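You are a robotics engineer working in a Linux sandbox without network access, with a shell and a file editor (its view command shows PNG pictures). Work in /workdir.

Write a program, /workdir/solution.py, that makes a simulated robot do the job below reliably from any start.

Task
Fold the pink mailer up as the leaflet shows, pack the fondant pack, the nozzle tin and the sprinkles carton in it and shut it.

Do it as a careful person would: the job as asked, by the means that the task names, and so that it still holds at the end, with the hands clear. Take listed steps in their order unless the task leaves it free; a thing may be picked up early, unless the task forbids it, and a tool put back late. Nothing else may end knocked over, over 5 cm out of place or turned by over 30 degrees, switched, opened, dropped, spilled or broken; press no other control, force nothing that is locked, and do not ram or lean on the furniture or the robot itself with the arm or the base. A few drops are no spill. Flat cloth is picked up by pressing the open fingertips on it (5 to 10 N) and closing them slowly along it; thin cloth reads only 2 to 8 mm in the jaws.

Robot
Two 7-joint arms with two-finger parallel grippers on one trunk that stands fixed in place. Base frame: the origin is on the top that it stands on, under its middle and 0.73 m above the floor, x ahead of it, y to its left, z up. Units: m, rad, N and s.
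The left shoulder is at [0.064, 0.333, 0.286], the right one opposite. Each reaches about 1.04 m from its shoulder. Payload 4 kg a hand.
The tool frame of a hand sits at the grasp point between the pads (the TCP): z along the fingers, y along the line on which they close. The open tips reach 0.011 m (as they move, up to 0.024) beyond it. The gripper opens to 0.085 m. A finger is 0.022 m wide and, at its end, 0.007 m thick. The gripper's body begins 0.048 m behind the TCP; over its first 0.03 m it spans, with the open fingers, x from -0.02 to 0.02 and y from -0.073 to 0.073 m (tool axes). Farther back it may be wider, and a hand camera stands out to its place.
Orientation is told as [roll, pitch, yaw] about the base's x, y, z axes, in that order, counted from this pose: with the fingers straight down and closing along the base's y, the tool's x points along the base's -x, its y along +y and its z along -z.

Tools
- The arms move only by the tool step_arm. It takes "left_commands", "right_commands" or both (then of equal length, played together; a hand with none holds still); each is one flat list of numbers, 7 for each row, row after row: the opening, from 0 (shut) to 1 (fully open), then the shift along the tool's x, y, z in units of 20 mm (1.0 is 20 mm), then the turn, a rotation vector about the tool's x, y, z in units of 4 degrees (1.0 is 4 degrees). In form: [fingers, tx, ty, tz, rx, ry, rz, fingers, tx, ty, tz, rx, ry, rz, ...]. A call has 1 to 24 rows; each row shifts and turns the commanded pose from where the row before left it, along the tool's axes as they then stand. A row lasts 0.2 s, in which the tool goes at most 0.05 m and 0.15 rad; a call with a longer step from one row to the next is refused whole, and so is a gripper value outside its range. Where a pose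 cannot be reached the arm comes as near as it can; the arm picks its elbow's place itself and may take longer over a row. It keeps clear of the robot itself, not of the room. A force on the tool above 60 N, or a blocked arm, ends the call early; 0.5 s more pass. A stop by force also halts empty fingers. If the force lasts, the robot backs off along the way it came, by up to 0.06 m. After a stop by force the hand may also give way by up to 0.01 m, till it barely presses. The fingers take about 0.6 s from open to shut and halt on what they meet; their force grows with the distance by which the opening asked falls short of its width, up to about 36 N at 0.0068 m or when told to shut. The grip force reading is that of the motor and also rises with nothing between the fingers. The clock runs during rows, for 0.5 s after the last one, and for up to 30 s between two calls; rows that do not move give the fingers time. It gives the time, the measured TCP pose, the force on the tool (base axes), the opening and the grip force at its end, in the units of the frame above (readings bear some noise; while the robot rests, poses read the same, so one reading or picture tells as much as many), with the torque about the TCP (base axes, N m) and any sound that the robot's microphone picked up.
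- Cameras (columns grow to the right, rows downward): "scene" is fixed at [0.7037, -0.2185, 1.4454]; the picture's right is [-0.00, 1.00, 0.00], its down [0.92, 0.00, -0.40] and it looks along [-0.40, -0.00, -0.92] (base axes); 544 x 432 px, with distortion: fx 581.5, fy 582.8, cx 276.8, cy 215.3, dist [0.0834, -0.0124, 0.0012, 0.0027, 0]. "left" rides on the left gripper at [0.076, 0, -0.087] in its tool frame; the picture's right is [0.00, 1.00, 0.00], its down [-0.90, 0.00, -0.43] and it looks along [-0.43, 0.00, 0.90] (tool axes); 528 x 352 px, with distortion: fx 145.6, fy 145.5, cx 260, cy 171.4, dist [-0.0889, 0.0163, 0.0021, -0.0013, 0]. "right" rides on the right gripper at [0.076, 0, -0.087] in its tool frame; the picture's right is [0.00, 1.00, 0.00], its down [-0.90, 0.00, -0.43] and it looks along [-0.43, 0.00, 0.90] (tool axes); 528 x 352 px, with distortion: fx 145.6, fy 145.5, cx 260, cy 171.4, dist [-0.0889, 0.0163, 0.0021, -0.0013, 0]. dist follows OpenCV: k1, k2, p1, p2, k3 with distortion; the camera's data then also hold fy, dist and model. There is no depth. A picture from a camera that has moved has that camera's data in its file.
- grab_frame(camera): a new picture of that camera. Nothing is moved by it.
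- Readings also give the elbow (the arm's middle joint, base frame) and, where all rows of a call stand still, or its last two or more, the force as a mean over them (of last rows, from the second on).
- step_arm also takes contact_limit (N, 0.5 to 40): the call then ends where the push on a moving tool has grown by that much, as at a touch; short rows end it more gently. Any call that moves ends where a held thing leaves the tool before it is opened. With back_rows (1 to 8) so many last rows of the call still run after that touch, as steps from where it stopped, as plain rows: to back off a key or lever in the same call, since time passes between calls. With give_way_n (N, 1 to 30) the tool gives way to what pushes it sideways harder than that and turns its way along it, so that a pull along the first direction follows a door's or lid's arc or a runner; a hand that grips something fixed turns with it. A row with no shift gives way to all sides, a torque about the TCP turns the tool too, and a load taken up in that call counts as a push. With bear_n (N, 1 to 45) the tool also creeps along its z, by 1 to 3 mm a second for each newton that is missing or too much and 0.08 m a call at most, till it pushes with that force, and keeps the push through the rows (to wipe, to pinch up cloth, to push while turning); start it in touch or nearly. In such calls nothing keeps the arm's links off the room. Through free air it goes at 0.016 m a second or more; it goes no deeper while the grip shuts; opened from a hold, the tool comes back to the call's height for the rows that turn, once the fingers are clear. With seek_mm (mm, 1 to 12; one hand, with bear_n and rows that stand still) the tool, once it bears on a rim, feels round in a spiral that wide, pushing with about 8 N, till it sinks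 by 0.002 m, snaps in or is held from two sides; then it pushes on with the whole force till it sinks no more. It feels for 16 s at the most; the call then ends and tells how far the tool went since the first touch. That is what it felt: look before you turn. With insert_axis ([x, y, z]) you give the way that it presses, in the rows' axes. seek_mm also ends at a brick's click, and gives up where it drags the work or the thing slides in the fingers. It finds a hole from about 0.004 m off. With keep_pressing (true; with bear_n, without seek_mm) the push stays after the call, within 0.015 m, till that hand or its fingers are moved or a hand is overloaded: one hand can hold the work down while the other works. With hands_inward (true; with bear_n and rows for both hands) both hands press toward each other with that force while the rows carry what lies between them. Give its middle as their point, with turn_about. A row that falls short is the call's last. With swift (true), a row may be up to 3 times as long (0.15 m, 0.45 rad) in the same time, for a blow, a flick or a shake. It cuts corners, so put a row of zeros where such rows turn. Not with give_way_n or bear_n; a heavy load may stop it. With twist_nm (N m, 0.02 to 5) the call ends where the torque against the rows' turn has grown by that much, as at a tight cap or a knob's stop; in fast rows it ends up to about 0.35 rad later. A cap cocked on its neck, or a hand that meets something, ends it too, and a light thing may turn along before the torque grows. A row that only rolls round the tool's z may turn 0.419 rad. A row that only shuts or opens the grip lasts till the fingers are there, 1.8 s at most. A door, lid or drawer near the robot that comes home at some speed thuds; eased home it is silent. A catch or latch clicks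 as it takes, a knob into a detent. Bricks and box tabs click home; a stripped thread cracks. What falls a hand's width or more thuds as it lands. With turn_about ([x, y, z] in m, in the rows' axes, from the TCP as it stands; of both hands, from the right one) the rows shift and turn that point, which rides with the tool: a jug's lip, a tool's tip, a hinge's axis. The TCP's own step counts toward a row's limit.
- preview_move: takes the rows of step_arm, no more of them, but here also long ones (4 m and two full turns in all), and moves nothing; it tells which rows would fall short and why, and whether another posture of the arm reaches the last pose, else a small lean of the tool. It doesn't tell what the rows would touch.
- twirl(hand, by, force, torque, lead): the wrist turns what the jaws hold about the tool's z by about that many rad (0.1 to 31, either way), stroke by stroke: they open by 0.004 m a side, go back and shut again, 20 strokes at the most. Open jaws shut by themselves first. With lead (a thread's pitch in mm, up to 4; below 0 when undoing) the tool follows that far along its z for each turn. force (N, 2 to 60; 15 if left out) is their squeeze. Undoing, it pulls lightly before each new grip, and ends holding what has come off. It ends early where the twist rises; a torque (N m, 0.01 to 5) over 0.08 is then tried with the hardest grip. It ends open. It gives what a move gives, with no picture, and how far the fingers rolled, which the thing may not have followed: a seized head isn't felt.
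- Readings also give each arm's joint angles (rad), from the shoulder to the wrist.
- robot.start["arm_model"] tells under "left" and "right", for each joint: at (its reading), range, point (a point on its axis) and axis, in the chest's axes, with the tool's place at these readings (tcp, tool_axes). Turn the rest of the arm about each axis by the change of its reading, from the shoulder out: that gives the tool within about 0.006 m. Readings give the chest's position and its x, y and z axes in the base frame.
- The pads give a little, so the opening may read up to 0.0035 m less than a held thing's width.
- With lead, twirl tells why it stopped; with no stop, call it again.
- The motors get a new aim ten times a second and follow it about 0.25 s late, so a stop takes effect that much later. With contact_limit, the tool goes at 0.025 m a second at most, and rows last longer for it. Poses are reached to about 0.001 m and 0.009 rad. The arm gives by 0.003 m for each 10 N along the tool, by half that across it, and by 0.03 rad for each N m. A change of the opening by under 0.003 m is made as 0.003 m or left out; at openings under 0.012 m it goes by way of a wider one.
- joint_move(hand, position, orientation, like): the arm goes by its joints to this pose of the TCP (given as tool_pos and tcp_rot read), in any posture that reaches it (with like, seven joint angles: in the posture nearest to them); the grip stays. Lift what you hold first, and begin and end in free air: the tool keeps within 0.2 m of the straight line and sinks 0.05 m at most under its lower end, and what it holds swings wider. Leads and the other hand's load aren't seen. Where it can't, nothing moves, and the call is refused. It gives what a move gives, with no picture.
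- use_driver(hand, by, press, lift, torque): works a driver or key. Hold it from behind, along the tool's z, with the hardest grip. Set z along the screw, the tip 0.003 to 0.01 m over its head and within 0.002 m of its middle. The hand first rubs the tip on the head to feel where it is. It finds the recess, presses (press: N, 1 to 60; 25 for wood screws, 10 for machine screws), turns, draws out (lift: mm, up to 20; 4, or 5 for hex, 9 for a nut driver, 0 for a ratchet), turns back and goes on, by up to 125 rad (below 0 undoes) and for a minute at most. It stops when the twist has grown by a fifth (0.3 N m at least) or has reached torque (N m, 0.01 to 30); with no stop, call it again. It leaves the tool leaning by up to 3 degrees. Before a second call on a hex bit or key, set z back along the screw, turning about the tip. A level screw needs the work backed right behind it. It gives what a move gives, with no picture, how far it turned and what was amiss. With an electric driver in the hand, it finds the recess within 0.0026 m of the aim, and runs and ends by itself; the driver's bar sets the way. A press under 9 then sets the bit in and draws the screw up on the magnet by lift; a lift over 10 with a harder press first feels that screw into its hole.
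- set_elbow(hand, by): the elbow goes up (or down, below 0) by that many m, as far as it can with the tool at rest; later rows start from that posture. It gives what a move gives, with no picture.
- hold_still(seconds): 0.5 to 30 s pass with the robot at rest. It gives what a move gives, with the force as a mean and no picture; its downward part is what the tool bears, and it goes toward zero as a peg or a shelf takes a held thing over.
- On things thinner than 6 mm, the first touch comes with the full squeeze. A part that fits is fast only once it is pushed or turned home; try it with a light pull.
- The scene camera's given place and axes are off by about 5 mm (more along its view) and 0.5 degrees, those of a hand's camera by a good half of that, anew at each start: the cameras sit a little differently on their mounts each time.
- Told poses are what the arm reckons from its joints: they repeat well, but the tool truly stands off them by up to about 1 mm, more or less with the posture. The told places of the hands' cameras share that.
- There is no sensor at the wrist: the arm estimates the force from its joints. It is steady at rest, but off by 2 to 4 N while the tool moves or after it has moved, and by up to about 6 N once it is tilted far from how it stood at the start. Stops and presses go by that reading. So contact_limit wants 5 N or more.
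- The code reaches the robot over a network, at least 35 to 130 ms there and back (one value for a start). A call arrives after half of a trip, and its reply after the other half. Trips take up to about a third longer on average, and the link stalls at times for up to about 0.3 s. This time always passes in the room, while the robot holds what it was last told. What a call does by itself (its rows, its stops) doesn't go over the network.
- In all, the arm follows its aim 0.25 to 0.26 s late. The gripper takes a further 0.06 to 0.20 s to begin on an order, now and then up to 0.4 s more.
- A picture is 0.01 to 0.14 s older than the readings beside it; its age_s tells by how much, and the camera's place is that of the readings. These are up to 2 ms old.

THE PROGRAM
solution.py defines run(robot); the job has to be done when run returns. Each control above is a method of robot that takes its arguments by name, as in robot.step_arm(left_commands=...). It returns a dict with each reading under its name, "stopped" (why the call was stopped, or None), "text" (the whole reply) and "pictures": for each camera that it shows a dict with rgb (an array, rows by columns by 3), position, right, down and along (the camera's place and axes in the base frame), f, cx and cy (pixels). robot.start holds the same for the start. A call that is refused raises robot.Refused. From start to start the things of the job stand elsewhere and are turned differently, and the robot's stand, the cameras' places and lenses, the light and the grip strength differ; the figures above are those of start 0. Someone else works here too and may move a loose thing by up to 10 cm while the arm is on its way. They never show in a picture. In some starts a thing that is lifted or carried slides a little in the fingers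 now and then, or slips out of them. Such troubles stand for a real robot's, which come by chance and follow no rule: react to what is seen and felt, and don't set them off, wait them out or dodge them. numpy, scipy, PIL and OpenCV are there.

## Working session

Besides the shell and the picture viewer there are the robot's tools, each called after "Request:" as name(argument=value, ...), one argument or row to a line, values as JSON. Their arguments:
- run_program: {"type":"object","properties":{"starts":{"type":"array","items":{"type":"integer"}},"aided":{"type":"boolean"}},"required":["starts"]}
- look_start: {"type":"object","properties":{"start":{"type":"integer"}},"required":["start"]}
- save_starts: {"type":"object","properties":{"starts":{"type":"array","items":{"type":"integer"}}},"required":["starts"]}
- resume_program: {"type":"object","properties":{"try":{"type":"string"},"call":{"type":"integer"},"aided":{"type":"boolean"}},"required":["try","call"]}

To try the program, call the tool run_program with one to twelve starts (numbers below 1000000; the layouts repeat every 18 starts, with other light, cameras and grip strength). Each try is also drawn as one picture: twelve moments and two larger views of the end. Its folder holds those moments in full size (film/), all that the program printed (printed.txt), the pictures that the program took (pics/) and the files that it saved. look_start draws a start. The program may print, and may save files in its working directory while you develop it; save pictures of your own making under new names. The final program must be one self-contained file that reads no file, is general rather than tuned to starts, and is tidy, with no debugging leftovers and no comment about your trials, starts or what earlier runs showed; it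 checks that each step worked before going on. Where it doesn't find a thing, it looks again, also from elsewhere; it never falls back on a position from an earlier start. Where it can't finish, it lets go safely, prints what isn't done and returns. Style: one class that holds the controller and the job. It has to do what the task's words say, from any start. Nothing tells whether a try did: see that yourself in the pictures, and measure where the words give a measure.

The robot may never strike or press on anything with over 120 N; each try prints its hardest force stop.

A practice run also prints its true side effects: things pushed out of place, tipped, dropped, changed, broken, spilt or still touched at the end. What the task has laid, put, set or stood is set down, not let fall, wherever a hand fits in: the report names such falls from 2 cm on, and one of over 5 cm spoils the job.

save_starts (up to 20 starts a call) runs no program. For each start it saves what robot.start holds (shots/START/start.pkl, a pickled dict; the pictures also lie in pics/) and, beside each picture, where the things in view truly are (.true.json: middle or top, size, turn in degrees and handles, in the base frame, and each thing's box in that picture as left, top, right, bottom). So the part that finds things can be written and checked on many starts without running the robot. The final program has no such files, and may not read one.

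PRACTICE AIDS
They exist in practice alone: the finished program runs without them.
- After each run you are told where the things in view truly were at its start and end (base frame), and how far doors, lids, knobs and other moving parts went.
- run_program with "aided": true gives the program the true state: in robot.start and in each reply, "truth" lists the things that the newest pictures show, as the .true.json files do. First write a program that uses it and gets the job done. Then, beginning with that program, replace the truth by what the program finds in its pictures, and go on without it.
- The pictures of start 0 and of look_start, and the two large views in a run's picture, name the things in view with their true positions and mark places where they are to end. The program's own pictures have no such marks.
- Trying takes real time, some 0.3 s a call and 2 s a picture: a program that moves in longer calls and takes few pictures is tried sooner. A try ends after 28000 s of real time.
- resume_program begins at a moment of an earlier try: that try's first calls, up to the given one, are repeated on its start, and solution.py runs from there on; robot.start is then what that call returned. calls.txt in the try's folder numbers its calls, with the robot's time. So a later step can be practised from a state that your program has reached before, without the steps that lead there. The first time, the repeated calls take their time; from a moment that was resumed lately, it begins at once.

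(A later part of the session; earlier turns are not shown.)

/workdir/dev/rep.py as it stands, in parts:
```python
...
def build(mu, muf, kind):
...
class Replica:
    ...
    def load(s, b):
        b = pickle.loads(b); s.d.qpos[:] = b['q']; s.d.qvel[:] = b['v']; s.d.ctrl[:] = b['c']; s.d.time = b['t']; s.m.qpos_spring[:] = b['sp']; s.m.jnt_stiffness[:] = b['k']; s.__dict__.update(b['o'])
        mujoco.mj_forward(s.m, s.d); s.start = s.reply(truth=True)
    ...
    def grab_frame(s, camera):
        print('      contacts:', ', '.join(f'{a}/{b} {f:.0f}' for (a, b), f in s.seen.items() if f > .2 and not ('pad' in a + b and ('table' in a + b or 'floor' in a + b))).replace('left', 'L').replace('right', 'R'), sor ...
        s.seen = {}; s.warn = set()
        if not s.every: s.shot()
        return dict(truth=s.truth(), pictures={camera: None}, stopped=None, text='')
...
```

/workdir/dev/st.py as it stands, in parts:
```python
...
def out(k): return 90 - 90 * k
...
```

View /workdir/v/m.png

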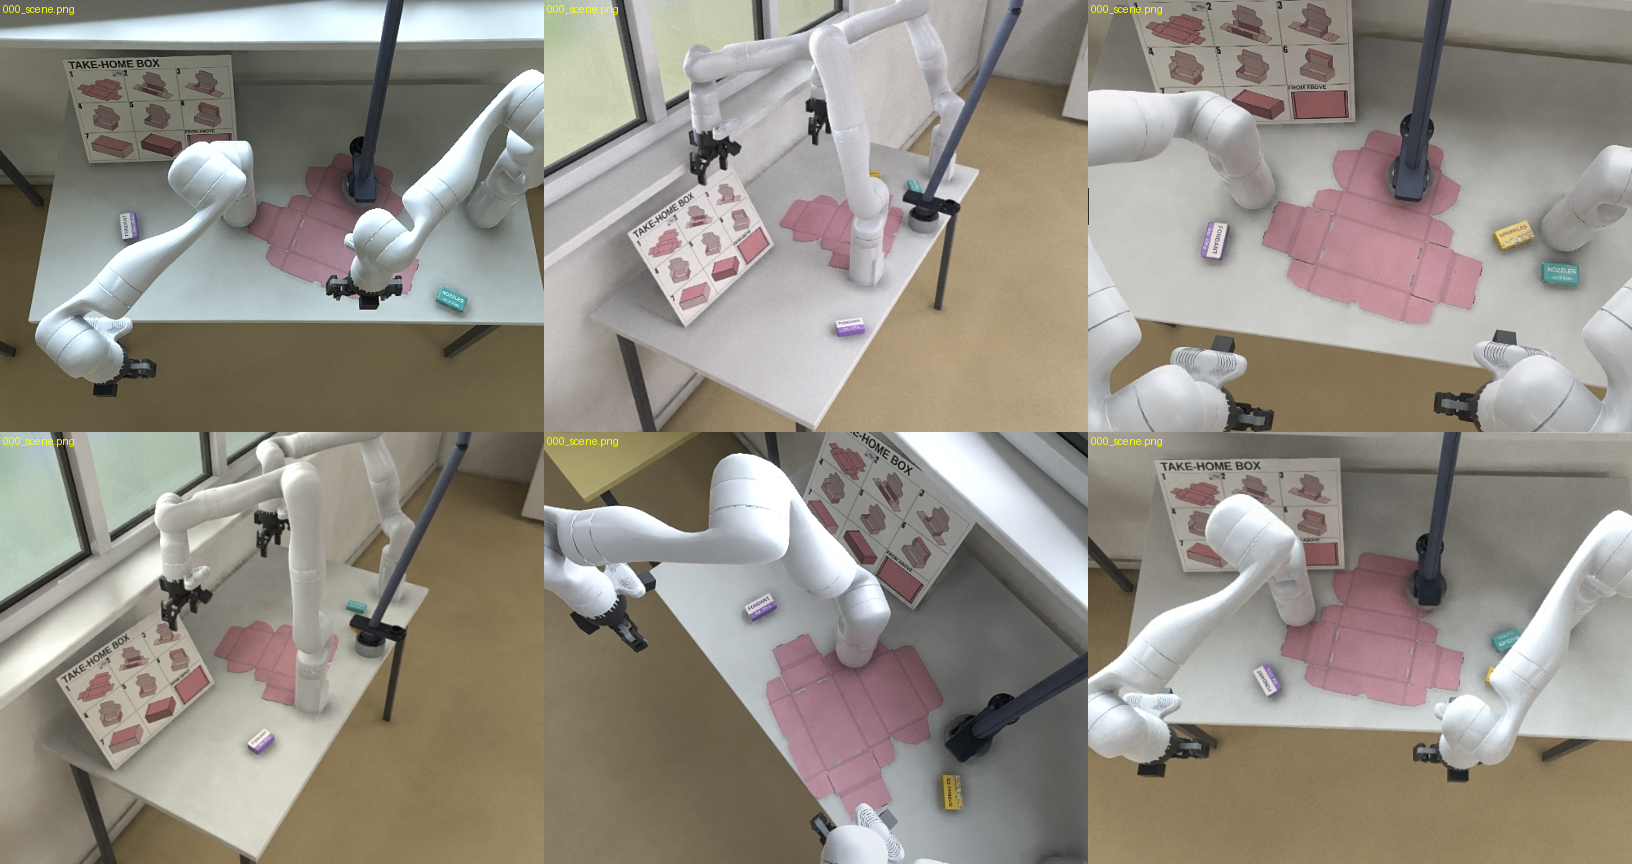

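View /workdir/v/m2.png

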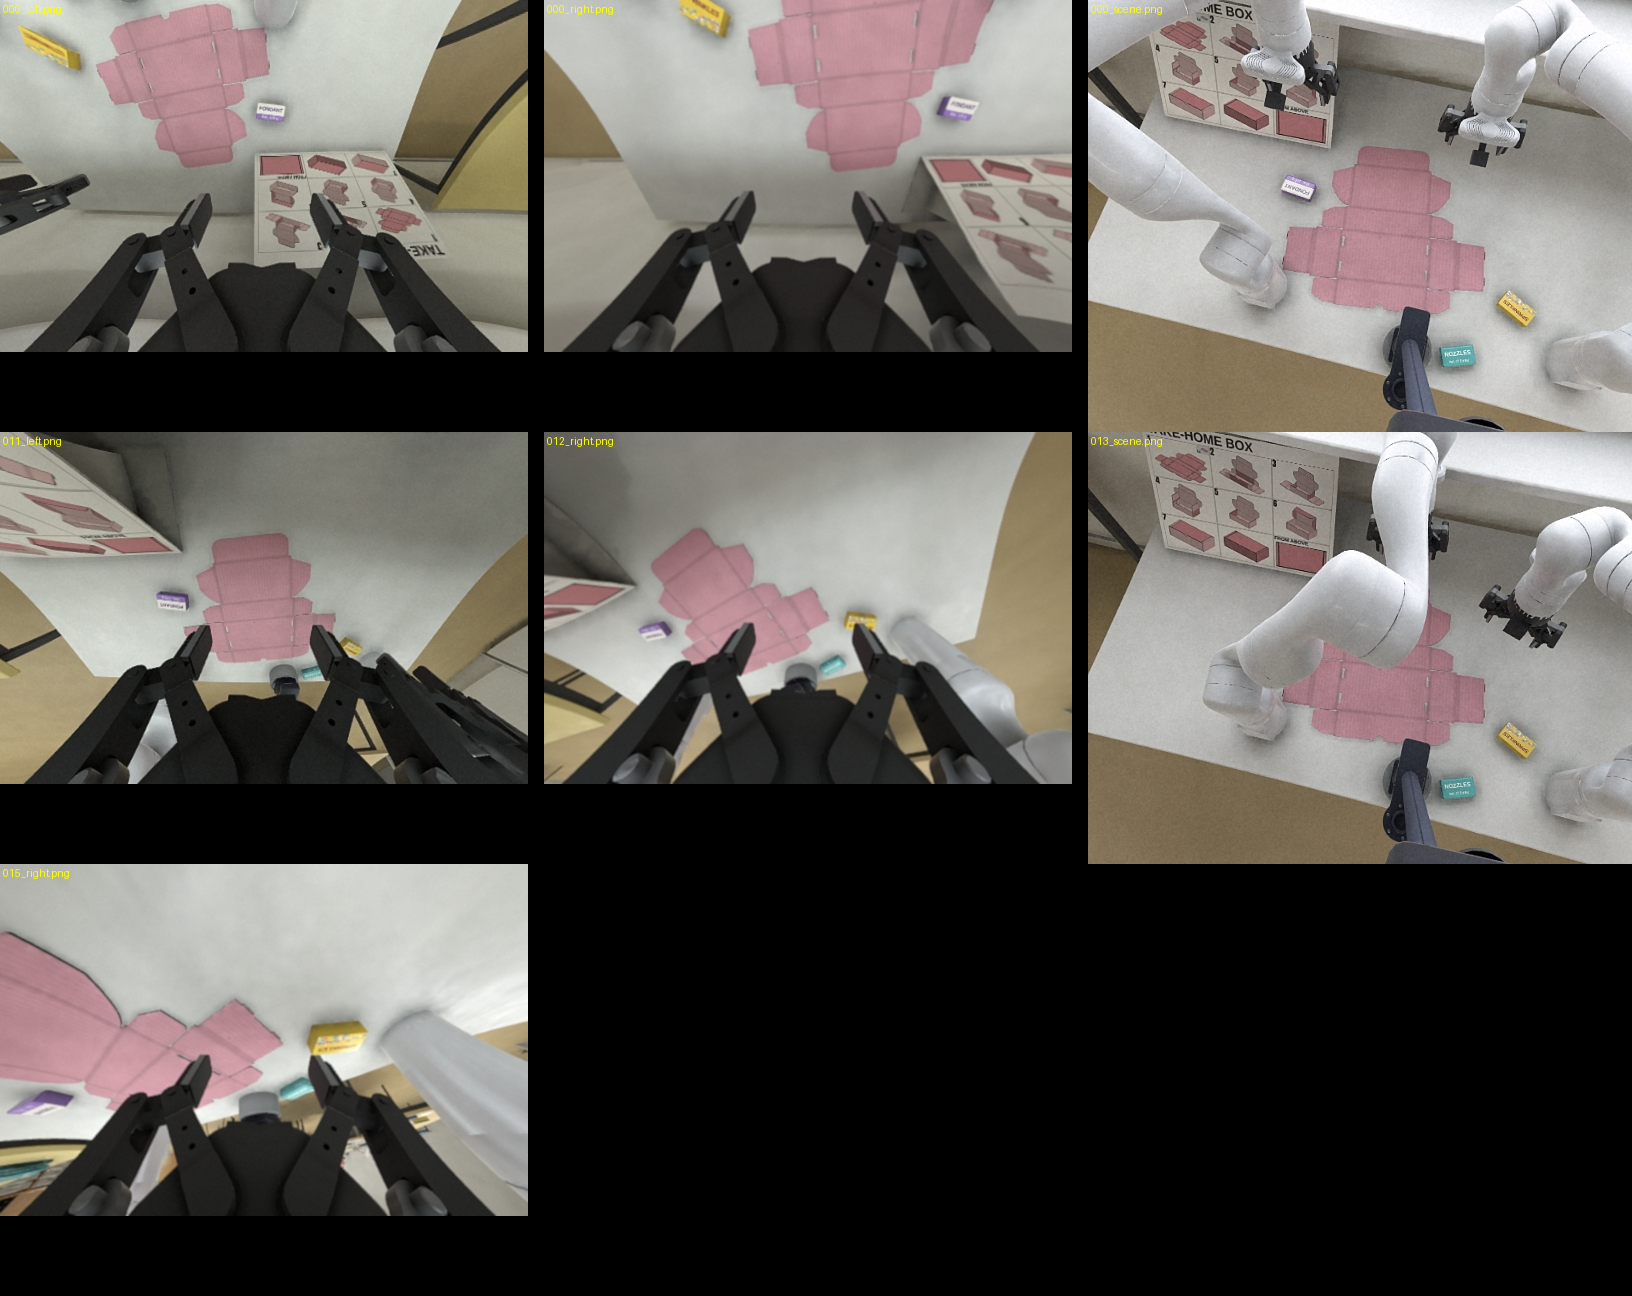

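```bash
cd /workdir; mkdir -p src
cat > src/a_head.py <<'E'
"""Folds the pink mailer, packs three things in it and shuts it.

Lengths are in mm and angles in degrees. The mailer's frame has its origin on the table under the middle of
the floor panel, u along the length and v toward the lid; `side` is +1 or -1 for the two ends of u.
"""
import itertools
import re
from types import SimpleNamespace

import cv2
import numpy as np
from scipy.optimize import least_squares
from scipy.spatial import cKDTree
from scipy.spatial.transform import Rotation

HANDS = ('left', 'right')
SIDES = (1, -1)
FLANK = {'left': 1, 'right': -1}
X, Y, Z = np.eye(3)
WORLD = np.eye(4)
FINGERS_DOWN = np.diag([-1., 1., -1.])
SHOULDER = {hand: np.array([60, 330 * FLANK[hand], 286.]) for hand in HANDS}
WRIST = np.array([0, 0, -309, 1.])

# Length, width and height of the things, in the order of packing.
ITEMS = {'fondant pack': (75, 42, 24), 'nozzle tin': (70, 40, 22), 'sprinkles carton': (72, 38, 25)}

# Panels of the flat blank: parent, a point on the hinge, the hinge's axis, outline.
PANELS = {
    'floor': (None, (0, 0), X, [(-103, -56.5), (103, -56.5), (103, 56.5), (-103, 56.5)]),
    'front': ('floor', (0, -56.5), -X, [(-100, -114), (100, -114), (100, -56.5), (-100, -56.5)]),
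    'back': ('floor', (0, 56.5), X, [(-100, 56.5), (100, 56.5), (100, 114.3), (-100, 114.3)]),
    'lid': ('back', (0, 114.3), X, [(-92, 114.3), (92, 114.3), (92, 224), (-92, 224)]),
    'tuck': ('lid', (0, 224), X, [(-90, 224), (90, 224), (90, 255), (75, 275), (-75, 275), (-90, 255)]),
}
for k in SIDES:
    for panel, parent, outline in (
            ('front ear', 'front', [(100, -59.5), (150, -60), (150, -96), (126, -110), (100, -113)]),
            ('back ear', 'back', [(100, 59.5), (150, 60), (150, 96), (126, 110), (100, 113)]),
            ('outer', 'floor', [(103, -57), (161.3, -57), (161.3, 57), (103, 57)]),
            ('rim', ('outer', k), [(161.3, -54), (168.2, -54), (168.2, 54), (161.3, 54)]),
            ('inner', ('rim', k), [(168.2, -54), (224, -51), (224, 51), (168.2, 54)]),
            ('wing', 'lid', [(92, 116), (105, 119), (118, 130), (131, 146), (139, 165), (139, 199), (92, 218)])):
        PANELS[panel, k] = (parent, (k * outline[0][0], 0), -k * Y, [(k * u, v) for u, v in outline])


def unit(vector):
    return np.asarray(vector, float) / np.maximum(np.linalg.norm(vector, axis=-1, keepdims=True), 1e-9)


def sin(angle):
    return np.sin(np.radians(angle))


def cos(angle):
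    return np.cos(np.radians(angle))


def heading(vector):
    return np.degrees(np.arctan2(vector[1], vector[0]))


def wrap(angle):
    return (angle + 180) % 360 - 180


def frame(origin=(0, 0, 0), axes=np.eye(3)):
    pose = np.eye(4)
    pose[:3, :3], pose[:3, 3] = axes, origin
    return pose


def turn(axis, angle, about=(0, 0, 0)):
    axes = cv2.Rodrigues(np.radians(angle) * np.asarray(axis, float))[0]
    return frame(about - axes @ about, axes)


def on_table(x, y, yaw):
    return frame((x, y, 0)) @ turn(Z, yaw)


def carry(pose, points):
    return np.asarray(points, float) @ pose[:3, :3].T + pose[:3, 3]


def up(pose, height):
    return frame((0, 0, height)) @ pose


def drawn_back(pose, distance):
    return pose @ frame((0, 0, -distance))


def aim(point, camera, lean=(0, 0), gap=0., x=0., y=0.):
    """The tool pose that puts the fingertips, taken at (x, y) of the tool's axes, on a point.

    The hand's camera stands toward the heading `camera`, and the wrist leans toward +u and +v by `lean`.
    """
    along = -unit([*np.tan(np.radians(lean)), 1])
    across = unit(np.cross(along, [cos(camera), sin(camera), 0]))
    axes = np.column_stack([np.cross(across, along), across, along])
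    tips = np.sqrt(57 ** 2 - (gap / 2 - 5.7) ** 2) - 33
    return frame(point - axes @ [x, y, tips], axes)


E
cat > src/c_vis.py <<'E'
    # ---- Pictures ----

    def photo(self, *cameras):
        return [self.view(camera, self.note(self.robot.grab_frame(camera=camera))['pictures'][camera])
                for camera in cameras]

    def view(self, camera, picture):
        """Straightens a picture and sorts its pixels into the colours of the job."""
        f, centre = picture['f'], np.array([picture['cx'], picture['cy']])
        lens = np.array([[f, 0, centre[0]], [0, picture.get('fy', f), centre[1]], [0, 0, 1.]])
        centre = centre + 24
        height, width = np.array(picture['rgb'].shape[:2]) + 48
        pinhole = np.array([[f, 0, centre[0]], [0, f, centre[1]], [0, 0, 1.]])
        maps = cv2.initUndistortRectifyMap(lens, np.array(picture.get('dist', [0] * 5), float), None, pinhole,
                                           (int(width), int(height)), cv2.CV_32FC1)
        rgb = cv2.remap(np.asarray(picture['rgb'], np.float32), *maps, cv2.INTER_LINEAR)
        rgb = cv2.GaussianBlur(rgb, (0, 0), .7)
        light = rgb.max(axis=2)
        chroma = np.log((rgb[..., ::2] + 8) / (rgb[..., 1:2] + 8))
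        for window in (.14, .07):
            grey = (light > 85) & (np.abs(chroma - self.white[camera]).max(axis=2) < window)
            if grey.sum() > 3000:
                self.white[camera] = np.median(chroma[grey], axis=0)
        red, blue = np.moveaxis(chroma - self.white[camera], 2, 0)
        dark = light < .42 * (np.median(light[grey]) if grey.any() else 170)
        colours = {'fondant pack': np.minimum(blue, 1.6 * (blue - .6 * red)) / .36, 'nozzle tin': -red / .42,
                   'sprinkles carton': (-blue - .38) / .24}
        colours = {name: np.clip(level, 0, 1) * (light > 40) for name, level in colours.items()}
        goods = sum(colours.values()) > .5
        pinkness = (red + .55 * blue - .16).astype(np.float32)
        pink = (pinkness > 0) & ~goods & (light > 40)
        told = frame(1000 * np.array(picture['position']), Rotation.from_matrix(
            np.column_stack([picture['right'], picture['down'], picture['along']])).as_matrix())
        view = SimpleNamespace(camera=camera, told=told, f=f, centre=centre, colours=colours)
        kernel = lambda size: np.ones((size, size), np.uint8)
        view.pink = cv2.morphologyEx(pink.astype(np.uint8), cv2.MORPH_OPEN, kernel(2), anchor=(0, 0))
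        view.pink = cv2.morphologyEx(pink.astype(np.uint8), cv2.MORPH_CLOSE, kernel(3))
        view.arms = self.behind_arms(view)
        view.hidden = cv2.morphologyEx((dark & ~pink & ~goods).astype(np.uint8), cv2.MORPH_OPEN, kernel(4))
        view.hidden = cv2.dilate(view.hidden, kernel(7)) > 0
        view.blind = view.hidden | view.arms | (cv2.dilate(goods.astype(np.uint8), kernel(7)) > 0)
        view.table = (np.hypot(red, blue) < .13) & ~view.blind
        rows, columns = np.nonzero(view.pink & ~cv2.erode(view.pink, kernel(3)) & ~view.blind)
        slope = np.column_stack([cv2.Sobel(pinkness, -1, *order)[rows, columns] / 8 for order in ((1, 0), (0, 1))])
        steep = np.maximum(np.linalg.norm(slope, axis=1), 1e-6)
        depth = pinkness[rows, columns] / steep
        sharp = (steep > .025) & (np.abs(depth) < 2)
        view.normals = -unit(slope[sharp])
        view.edges = np.column_stack([columns, rows])[sharp] + view.normals * depth[sharp, None]
        return view

    def behind_arms(self, view):
        """The pixels of a view that an arm may cover."""
        balls = []
        for hand in HANDS:
            tool = self.measured(hand)
            chain = [SHOULDER[hand] * (1, 1, 0), SHOULDER[hand], 1000 * np.array(self.last[hand + '_elbow'])]
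            if hand != view.camera:
                chain += [(tool @ WRIST)[:3], carry(tool, (0, 0, -70))]
                balls += [(*carry(tool, point), radius) for *point, radius in ((55, 0, -150, 62), (0, 0, -5, 30))]
            for start, end in zip(chain, chain[1:]):
                balls += [(*point, 62) for point in np.linspace(start, end, 12)]
        balls = np.array(balls)
        offsets = carry(np.linalg.inv(view.told), balls[:, :3])
        limit = np.sqrt(np.maximum(1 - (balls[:, 3] / np.linalg.norm(offsets, axis=1)) ** 2, .3))
        height, width = view.pink.shape
        pixels = (np.dstack(np.meshgrid(np.arange(2, width, 4), np.arange(2, height, 4))) - view.centre) / view.f
        rays = unit(np.dstack([pixels, np.ones(pixels.shape[:2])]))
        covered = (rays @ unit(offsets).T > limit).any(axis=2)
        return cv2.resize(covered.astype(np.uint8), (width, height), interpolation=cv2.INTER_NEAREST) > 0

    def eye(self, view, belief=None):
        """The camera's pose, with the error of its mount taken out."""
        error = np.array([(belief or self.belief)[view.camera, i] for i in range(6)])
        return view.told @ frame(error[:3]) @ turn(error[3:], 1)

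    def project(self, view, points, belief=None):
        """Pixels and depths of points of the base frame."""
        seen = carry(np.linalg.inv(self.eye(view, belief)), points)
        return view.centre + view.f * seen[..., :2] / np.maximum(seen[..., 2:], 5), seen[..., 2]

    def sample(self, view, image, points):
        """An image's values at points of the base frame; zero outside the view."""
        pixels, depth = self.project(view, points)
        columns, rows = np.moveaxis(np.rint(pixels).astype(int), -1, 0)
        inside = (depth > 5) & (rows >= 0) & (rows < image.shape[0]) & (columns >= 0) & (columns < image.shape[1])
        return image[rows * inside, columns * inside] * inside

    # ---- Finding the mailer ----

    @property
    def box(self):
        return on_table(self.belief['x'], self.belief['y'], self.belief['yaw'])

    def panels(self, belief=None):
        """For each panel, the pose that takes its points on the flat blank to the base frame."""
        belief = belief or self.belief
        poses = {None: up(on_table(belief['x'], belief['y'], belief['yaw']), 1.5)}
        for name, (parent, hinge, axis, _) in PANELS.items():
            poses[name] = poses[parent] @ turn(axis, belief[name], np.array([*hinge, 0.]))
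        return np.array([poses[name] for name in PANELS])

    @staticmethod
    def trace_blank():
        """Points along the panels' edges and over their faces, each with its panel's number."""
        edge, face = [], []
        for index, (*_, outline) in enumerate(PANELS.values()):
            corners = np.array([(*corner, 0.) for corner in outline])
            for start, end in zip(corners, np.roll(corners, -1, axis=0)):
                count = int(np.linalg.norm(end - start) / 3) + 1
                edge += [(index, *start + (end - start) * (i + .5) / count, *unit(end - start)) for i in range(count)]
            face += [(index, u, v, 0) for u in range(-216, 217, 16) for v in range(-112, 273, 16)
                     if cv2.pointPolygonTest(np.float32(outline), (u, v), False) > 0]
        return np.array(edge), np.array(face, float)

    @staticmethod
    def folded(poses, traced):
        """Where traced points of the blank are when its panels have these poses."""
        poses = poses[traced[:, 0].astype(int)]
        return np.einsum('nij,nj->ni', poses[:, :3, :3], traced[:, 1:4]) + poses[:, :3, 3]

    def card(self, belief=None):
        return self.folded(self.panels(belief), self.face_points)

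    def silhouette(self, view, belief=None):
        image = np.zeros(view.pink.shape, np.uint8)
        for pose, (*_, outline) in zip(self.panels(belief), PANELS.values()):
            corners = carry(pose, [(*corner, z) for corner in outline for z in (-1.5, 1.5)])
            pixels, depth = self.project(view, corners, belief)
            near, far = corners[depth <= 10], corners[depth > 10]
            if len(near) and len(far):
                share = (10 - depth[depth <= 10, None]) / (depth[depth > 10] - depth[depth <= 10, None])
                cuts = near[:, None] + share[..., None] * (far - near[:, None])
                pixels = self.project(view, np.vstack([far, *cuts]), belief)[0]
            if len(far):
                cv2.fillConvexPoly(image, cv2.convexHull(np.int32(pixels * 8)), 1, shift=3)
        return image

    def match(self, view, gate):
        """Pairs the edge pixels of the pink area with the nearest points on the model's silhouette."""
        poses, image = self.panels(), self.silhouette(view)
        points = self.folded(poses, self.edge_points)
        axes = poses[self.edge_points[:, 0].astype(int), :3, :3]
        eye = self.eye(view)
        across = np.cross(np.einsum('nij,nj->ni', axes, self.edge_points[:, 4:]), points - eye[:3, 3])
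        found = []
        for outward in (across, -across):
            traced = self.edge_points[:, :4].copy()
            traced[:, 3] = 1.5 * np.sign(np.sum(outward * axes[:, :, 2], axis=1))
            pixels, depth = self.project(view, self.folded(poses, traced))
            normals = unit((outward @ eye[:3, :3])[:, :2])
            free = depth > 15
            for step in (1.6, 3):
                column, row = np.clip(np.rint(pixels + step * normals), 0, np.array(image.shape[::-1]) - 1).T
                free &= image[row.astype(int), column.astype(int)] == 0
            found.append(np.hstack([traced, pixels, normals])[free])
        found = np.vstack(found)
        if not len(found) or not len(view.edges):
            return np.zeros((0, 4)), np.zeros((0, 2)), np.zeros((0, 2))
        scale = 2 + 1.5 * gate
        distance, index = cKDTree(found[:, 4:] * (1, 1, scale, scale)).query(
            np.hstack([view.edges, scale * view.normals]))
        near = (distance < 2 + 3 * gate) & (np.sum(found[index, 6:] * view.normals, axis=1) > .7)
        return found[index[near], :4], found[index[near], 6:], view.edges[near]

    def fit(self, views, doubt, gates=(8, 6, 4, 3, 2, 1.5, 1, 1)):
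        """Adjusts the beliefs named in `doubt` to the views and returns how uncertain they stay."""
        names, spread = list(doubt), np.array(list(doubt.values()), float)
        prior = np.array([self.belief[name] for name in names])
        for gate in gates:
            pairs = [self.match(view, gate) for view in views]

            def gaps(belief):
                poses = self.panels(belief)
                return np.concatenate([
                    np.sum((self.project(view, self.folded(poses, traced), belief)[0] - edges) * normals, axis=1)
                    + belief[view.camera, 'blur'] for view, (traced, normals, edges) in zip(views, pairs)])

            gap = gaps(self.belief)
            slopes = np.column_stack([(gaps({**self.belief, name: self.belief[name] + .02}) - gap) / .02
                                      for name in names])
            weighted = slopes.T / (1 + (gap / gate) ** 2) ** 2 / (4 + 2 * gate ** 2)
            covariance = np.linalg.inv(weighted @ slopes + np.diag(spread ** -2))
            values = np.array([self.belief[name] for name in names])
            values -= covariance @ (weighted @ gap + (values - prior) / spread ** 2)
            self.belief.update(zip(names, values))
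        return dict(zip(names, np.sqrt(np.diag(covariance))))

    def misfit(self, views, belief=None):
        """The share of the mailer's area in which the model and the views disagree."""
        wrong = area = 0
        for view in views:
            model = self.silhouette(view, belief)
            differs = cv2.erode(((model != view.pink) & view.judged).astype(np.uint8), np.ones((3, 3), np.uint8))
            wrong += differs.sum()
            area += (view.pink & view.judged).sum()
        return wrong / max(area, 500)

    def search(self, views, reach, yaws):
        """Tries places within reach of the believed one and takes the one that the pink areas bear out best."""
        step, points = 6, carry(np.linalg.inv(self.box), self.card())
        count, margin = int(reach / step), int(np.linalg.norm(points[:, :2], axis=1).max() / step) + 2
        ticks = np.arange(-count - margin, count + margin + 1) * step
        levels = np.rint(points[:, 2] / 12) * 12
        votes = {}
        for level in set(levels):
            grid = np.dstack(np.meshgrid(ticks + self.belief['x'], ticks + self.belief['y'], [level], indexing='ij'))
            votes[level] = sum(self.sample(view, view.pink - 1. * (~view.blind & (view.pink == 0)), grid)
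                               for view in views)
        results = []
        for yaw in yaws:
            cells = np.rint(carry(turn(Z, yaw), points)[:, :2] / step).astype(int) + margin
            score = sum(votes[level][i:i + 2 * count + 1, j:j + 2 * count + 1] for (i, j), level in zip(cells, levels))
            results.append((score.max(), yaw, *np.unravel_index(score.argmax(), score.shape)))
        _, yaw, i, j = max(results)
        self.belief.update(x=self.belief['x'] + (i - count) * step, y=self.belief['y'] + (j - count) * step, yaw=yaw)

E
cat > dev/off.py <<'E'
import sys, json, pickle, glob, time, numpy as np, cv2
np.set_printoptions(precision=2, suppress=True, linewidth=200)
src = open('/workdir/src/a_head.py').read() + 'class V:\n' + open('/workdir/src/c_vis.py').read()
exec(src)
class O(V):
    def __init__(s, last):
        s.last = last; s.white = {c: np.zeros(2) for c in ('left', 'right', 'scene')}
        s.belief = {'x': 250., 'y': 0., 'yaw': 0., **{n: 0. for n in PANELS}, **{(c, i): 0. for c in s.white for i in (*range(6), 'blur')}}
        s.edge_points, s.face_points = s.trace_blank()
    def measured(s, h): return frame(1000 * np.array(s.last[h + '_tool_pos']), Rotation.from_euler('xyz', s.last[h + '_tcp_rot']).as_matrix() @ FINGERS_DOWN)
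def overlay(o, v, zoom=1):
    im = np.full(v.pink.shape + (3,), 200, np.uint8); im[v.table] = 255; im[v.pink > 0] = (200, 170, 255); im[v.blind] = im[v.blind] // 2
    for n, c in zip(ITEMS, ((200, 0, 150), (200, 200, 0), (0, 220, 255))): im[v.colours[n] > .5] = c
    im = cv2.resize(im, None, fx=zoom, fy=zoom, interpolation=0)
    m = cv2.resize(o.silhouette(v), None, fx=zoom, fy=zoom, interpolation=0); im[(m - cv2.erode(m, np.ones((3, 3)))) > 0] = (0, 130, 0)
    tr, n, e = o.match(v, 1)
    for p in e: im[int((p[1] + .5) * zoom), int((p[0] + .5) * zoom)] = (255, 0, 0)
    return im
def mont(ims, cols, fn='/workdir/v/m.png', sc=1):
    h = max(i.shape[0] for i in ims); w = max(i.shape[1] for i in ims); W = np.zeros((h * ((len(ims) + cols - 1) // cols), w * cols, 3), np.uint8)
    for j, i in enumerate(ims): W[j // cols * h:j // cols * h + i.shape[0], j % cols * w:j % cols * w + i.shape[1]] = i
    cv2.imwrite(fn, cv2.resize(W, None, fx=sc, fy=sc, interpolation=cv2.INTER_AREA))
def truth(n):
    T = {}
    for f in glob.glob(f'/workdir/shots/{n}/pics/*.true.json'):
        for t in json.load(open(f))['things']: T[t['name']] = t
    return T
E
sed -i 's/^        view.pink = cv2.morphologyEx(pink.astype(np.uint8), cv2.MORPH_OPEN.*$//; s/grid = np.dstack(np.meshgrid(ticks + self.belief\[.x.\], ticks + self.belief\[.y.\], \[level\], indexing=.ij.))/grid = np.dstack(np.meshgrid(ticks + self.belief['"'x'"'], ticks + self.belief['"'y'"'], level, indexing='"'ij'"'))/' src/c_vis.py
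cat > dev/o1.py <<'E'
from off import *
ims = []
for n in range(18):
    S = pickle.load(open(f'/workdir/shots/{n}/start.pkl', 'rb')); o = O(S); t0 = time.time()
    vs = [o.view(c, p) for c, p in S['pictures'].items()]; t1 = time.time()
    o.search(vs, 330, np.arange(-180, 180, 6)); t2 = time.time(); a = [o.belief[k] for k in ('x', 'y', 'yaw')]
    d = {'x': 30, 'y': 30, 'yaw': 10}
    for c in o.white: d.update({(c, i): s * (1.7 if c == 'scene' else 1) for i, s in enumerate((2, 2, 2.5, .2, .2, .2))}); d[c, 'blur'] = .4
    sd = o.fit(vs, d); T = truth(n); m = T['pink mailer']; ax = [T[k] for k in T if k.endswith('front wall')]
    e = np.array([o.belief['x'] - 1000 * m['centre'][0], o.belief['y'] - 1000 * m['centre'][1], wrap(o.belief['yaw'] - m['yaw'])])
    print(n, np.array(a), 'err', e, 'sd', np.array([sd[k] for k in ('x', 'y', 'yaw')]), 'blur', np.array([o.belief[c, 'blur'] for c in o.white]), f'{t1-t0:.1f} {t2-t1:.1f} {time.time()-t2:.1f}', {k[:3]: (*[round(x * 1000) for x in T[k]['centre'][:2]], T[k]['yaw']) for k in ITEMS if k in T})
    if n in (0, 5, 12): ims += [overlay(o, v) for v in vs]
mont(ims, 3)
E
cd dev; python3 o1.py
```

```text
0 [160. -78.  66.] err [ 2.82  0.44 -0.19] sd [2.19 2.42 0.2 ] blur [-0.2  -0.01 -0.17] 0.3 0.3 0.2 {'fon': (109, -622, -168.0), 'noz': (305, 212, 64.0)}
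1 [172. -90. 120.] err [ 1.75 -2.17 -0.31] sd [1.9  1.84 0.17] blur [ 0.27 -0.28  0.04] 0.2 0.3 0.2 {'fon': (189, -457, -60.0), 'noz': (237, 309, 133.0), 'spr': (215, 180, 107.0)}
2 [232. -90.  90.] err [-0.47 -2.05  0.15] sd [1.9  1.91 0.16] blur [0.05 0.01 0.14] 0.2 0.3 0.2 {'fon': (224, -478, 23.0), 'noz': (321, 142, -121.0), 'spr': (111, 137, -138.0)}
3 [ 172. -108.  102.] err [-1.44 -3.13  0.11] sd [1.99 2.05 0.17] blur [ 0.05 -0.04 -0.15] 0.2 0.3 0.2 {'fon': (156, -602, 102.0), 'noz': (275, 118, 114.0), 'spr': (36, 175, 50.0)}
4 [ 196. -120.   90.] err [-1.84  1.02  0.11] sd [1.9  1.92 0.16] blur [0.16 0.18 0.11] 0.2 0.3 0.2 {'fon': (220, -449, -144.0), 'noz': (185, 181, -123.0), 'spr': (206, 336, -178.0)}
5 [166. 108. -78.] err [-0.65 -0.85  0.46] sd [1.78 1.77 0.15] blur [-0.12 -0.06  0.06] 0.2 0.3 0.2 {'fon': (0, 550, -140.0), 'noz': (107, -192, 125.0), 'spr': (282, -186, 33.0)}
6 [178.  90. -84.] err [-1.88 -0.22 -0.33] sd [1.68 1.67 0.15] blur [-0.23 -0.35 -0.02] 0.2 0.4 0.4 {'fon': (296, 324, 84.0), 'noz': (14, -106, -70.0), 'spr': (142, -210, 62.0)}
7 [268. -78.  90.] err [ 3.54 -1.75 -0.69] sd [1.73 1.68 0.14] blur [-0.04  0.13 -0.16] 0.2 0.4 0.3 {'fon': (239, -417, -7.0), 'noz': (232, 281, 65.0), 'spr': (3, 222, -18.0)}
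8 [166. -60.  78.] err [-0.74  4.89 -0.64] sd [1.82 1.96 0.16] blur [ 0.06 -0.09 -0.17] 0.2 0.4 0.3 {'fon': (187, -383, 0.0), 'noz': (157, 322, 93.0), 'spr': (91, 226, 119.0)}
9 [ 166.  114. -102.] err [ 1.61  2.74 -0.21] sd [1.85 1.86 0.16] blur [-0.15 -0.04 -0.  ] 0.2 0.4 0.4 {'fon': (42, 567, 30.0), 'noz': (9, -92, -161.0), 'spr': (372, -106, 168.0)}
10 [190. 150. -78.] err [-3.07 -2.25  0.13] sd [1.77 1.76 0.15] blur [-0.03 -0.1  -0.01] 0.2 0.3 0.2 {'fon': (107, 545, -101.0), 'noz': (130, -185, -176.0), 'spr': (70, -95, 60.0)}
11 [ 256. -162.   78.] err [-1.06 -1.4   0.14] sd [1.69 1.64 0.14] blur [-0.16 -0.15  0.44] 0.2 0.3 0.2 {'fon': (279, -536, 56.0), 'noz': (233, 140, -134.0), 'spr': (56, 107, -152.0)}
12 [ 214. -234.   78.] err [ 0.2  -0.59 -0.51] sd [1.74 1.69 0.15] blur [0.17 0.12 0.22] 0.2 0.3 0.3 {'fon': (175, -571, 173.0), 'noz': (267, 231, 113.0), 'spr': (112, 65, -130.0)}
13 [ 208. -144.   60.] err [-1.49  1.55 -0.28] sd [1.92 1.86 0.16] blur [-0.19  0.05 -0.07] 0.2 0.4 0.3 {'fon': (231, -525, -44.0), 'noz': (278, 151, -20.0), 'spr': (98, 193, 162.0)}
14 [238. -60.  72.] err [-3.01  0.29 -0.44] sd [1.73 1.71 0.15] blur [0.31 0.25 0.  ] 0.2 0.4 0.3 {'fon': (194, -414, 39.0), 'noz': (212, 267, -98.0), 'spr': (-2, 147, -27.0)}
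15 [ 172. -132.   78.] err [-0.7  -3.82  0.44] sd [1.84 1.86 0.16] blur [ 0.27  0.12 -0.12] 0.2 0.4 0.3 {'fon': (253, -387, -146.0), 'noz': (128, 203, -65.0), 'spr': (231, 184, 69.0)}
16 [ 202. -102.  102.] err [ 0.59  2.85 -0.32] sd [1.92 1.87 0.17] blur [-0.07  0.22  0.24] 0.3 0.5 0.3 {'fon': (231, -495, 49.0), 'noz': (33, 204, -58.0), 'spr': (288, 183, 27.0)}
17 [ 250. -150.   78.] err [ 0.11 -0.27 -0.27] sd [1.86 1.85 0.16] blur [ 0.04  0.22 -0.15] 0.3 0.5 0.3 {'fon': (82, -568, -22.0), 'spr': (89, 131, -6.0)}
```

View /workdir/v/m.png

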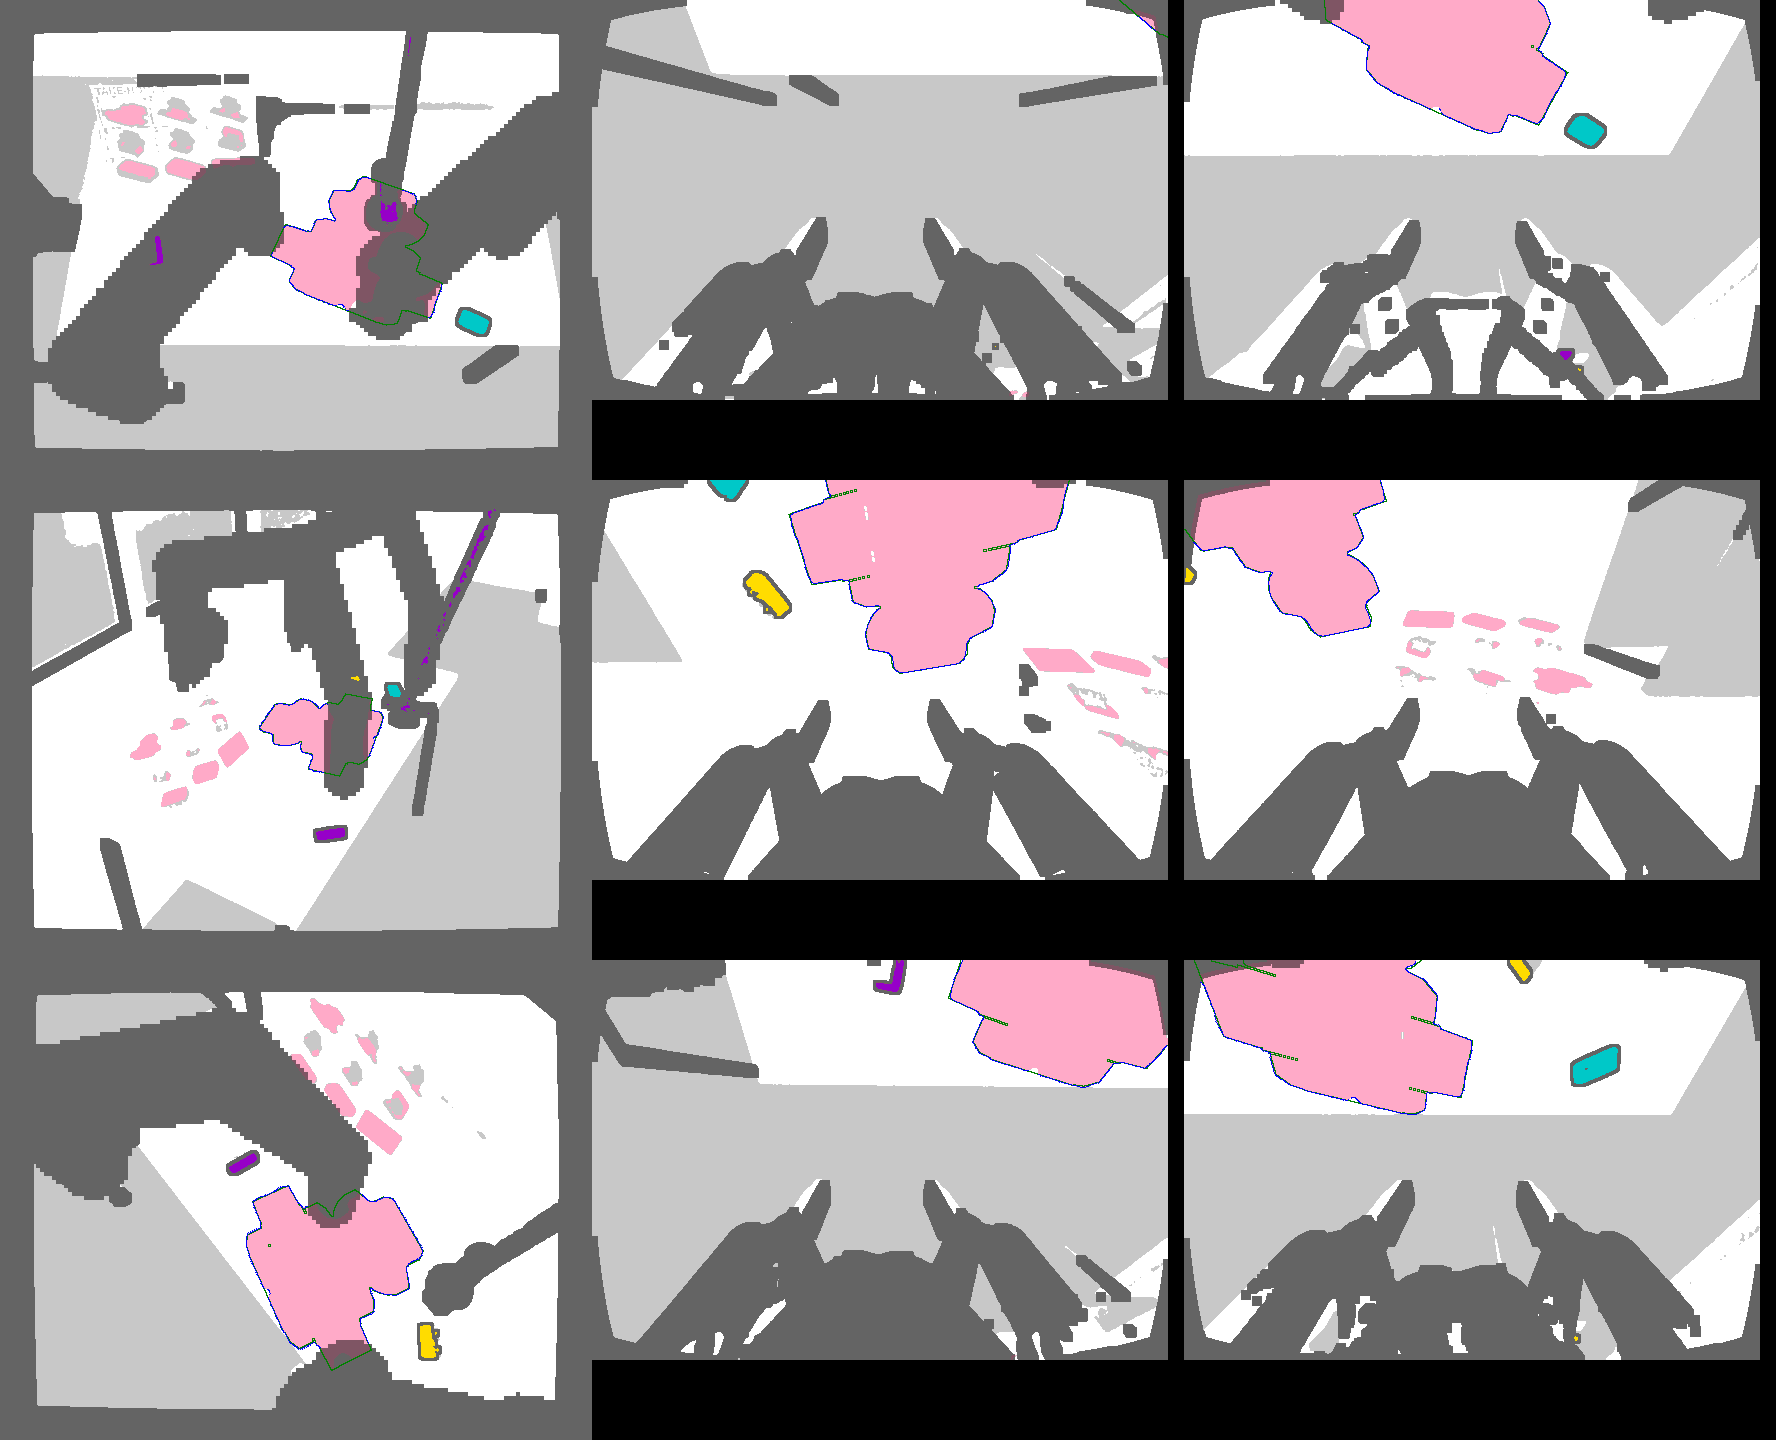

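```bash
cd /workdir/dev; cat > o2.py <<'E'
from off import *
ims=[]
for name in ITEMS:
    c=[]
    for f in glob.glob('/workdir/shots/*/pics/*.true.json'):
        for t in json.load(open(f))['things']:
            if t['name']==name:
                b=t['box']; 
                if b[0]>8 and b[1]>8 and b[2]<520: c.append(((b[2]-b[0])*(b[3]-b[1]),f,b,t['yaw']))
    c.sort(reverse=True)
    for a,f,b,y in c[:16:2]:
        im=cv2.imread(f.replace('.true.json','.png')); x,yy=(b[0]+b[2])//2,(b[1]+b[3])//2; im=cv2.copyMakeBorder(im,40,40,40,40,0)
        ims.append(cv2.resize(im[yy+4:yy+76,x+4:x+76],None,fx=3,fy=3,interpolation=cv2.INTER_CUBIC))
mont(ims,8)
E
python3 o2.py; cd ..; grep -n "place(\|raise_back(\|travel" dev/e2[234].py | cut -c1-260
```

```text
Traceback (most recent call last):
  File "/workdir/dev/o2.py", line 8, in <module>
    b=t['box'];
      ~^^^^^^^
KeyError: 'box'
```

View /workdir/v/m.png

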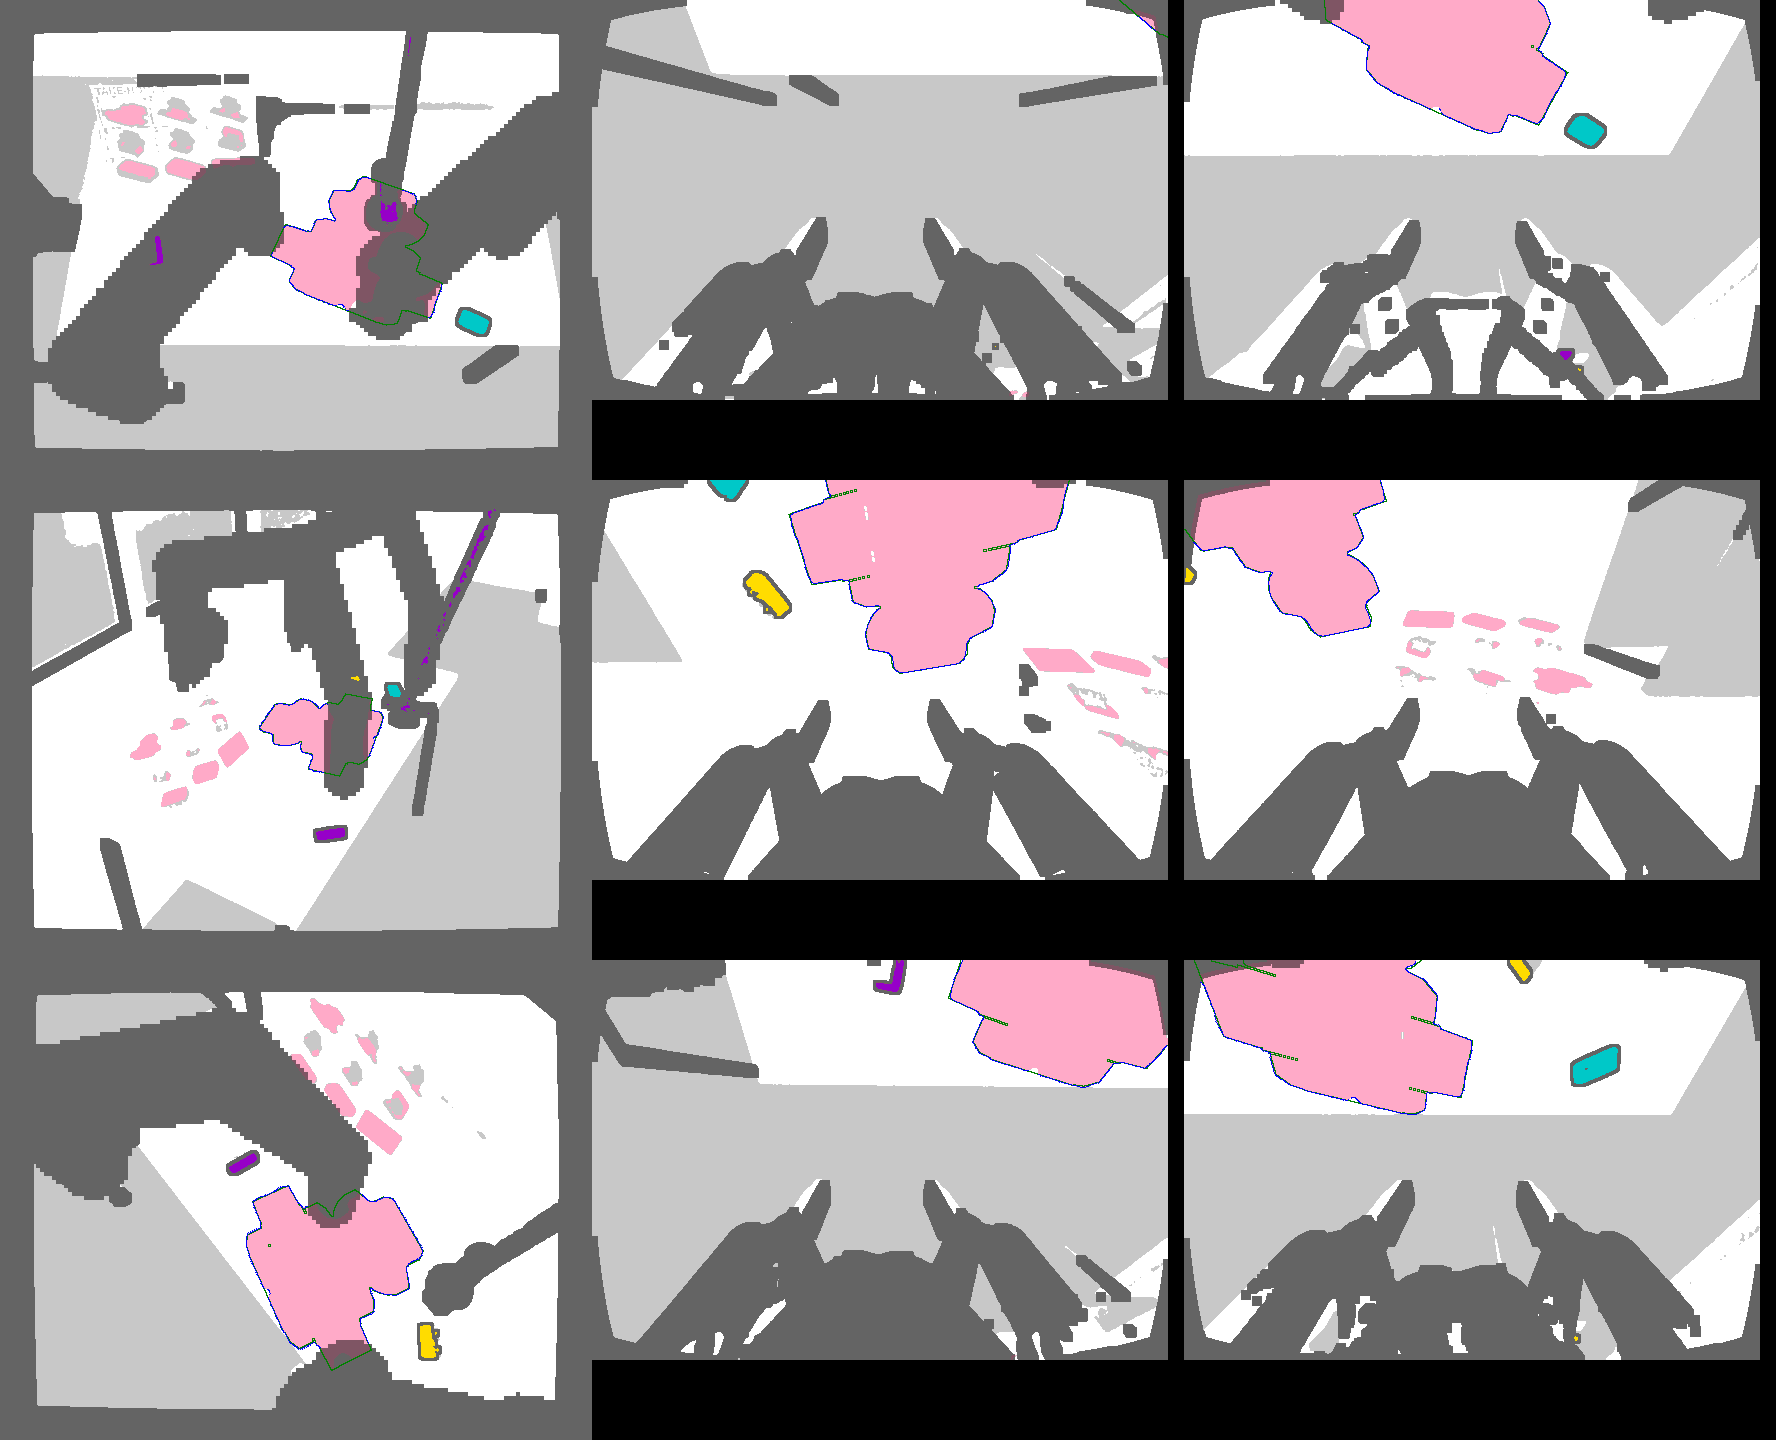

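```bash
cd /workdir/dev; sed -i "s/if t\['name'\]==name:/if t['name']==name and 'box' in t:/" o2.py; python3 o2.py; cd ..; grep -n "place(\|raise_back(\|travel" dev/e2[0-4].py | cut -c1-260
```

```text
dev/e20.py:4:    place(d, 1, tf((.315, -.07, 0)) @ turn([0, 0, 1], 110)); d.locate('left')
dev/e20.py:9:    G = grasp(k, 0, 0); d.grip(left=34); d.travel(left=up(G, 60)); d.play(left=G); d.grip(left=0)
dev/e21.py:6:        ready(d); place(d, 1, tf((.315, -.07, 0)) @ turn([0, 0, 1], 110)); d.locate('left')
dev/e21.py:7:    raise_back(d, -1)
```

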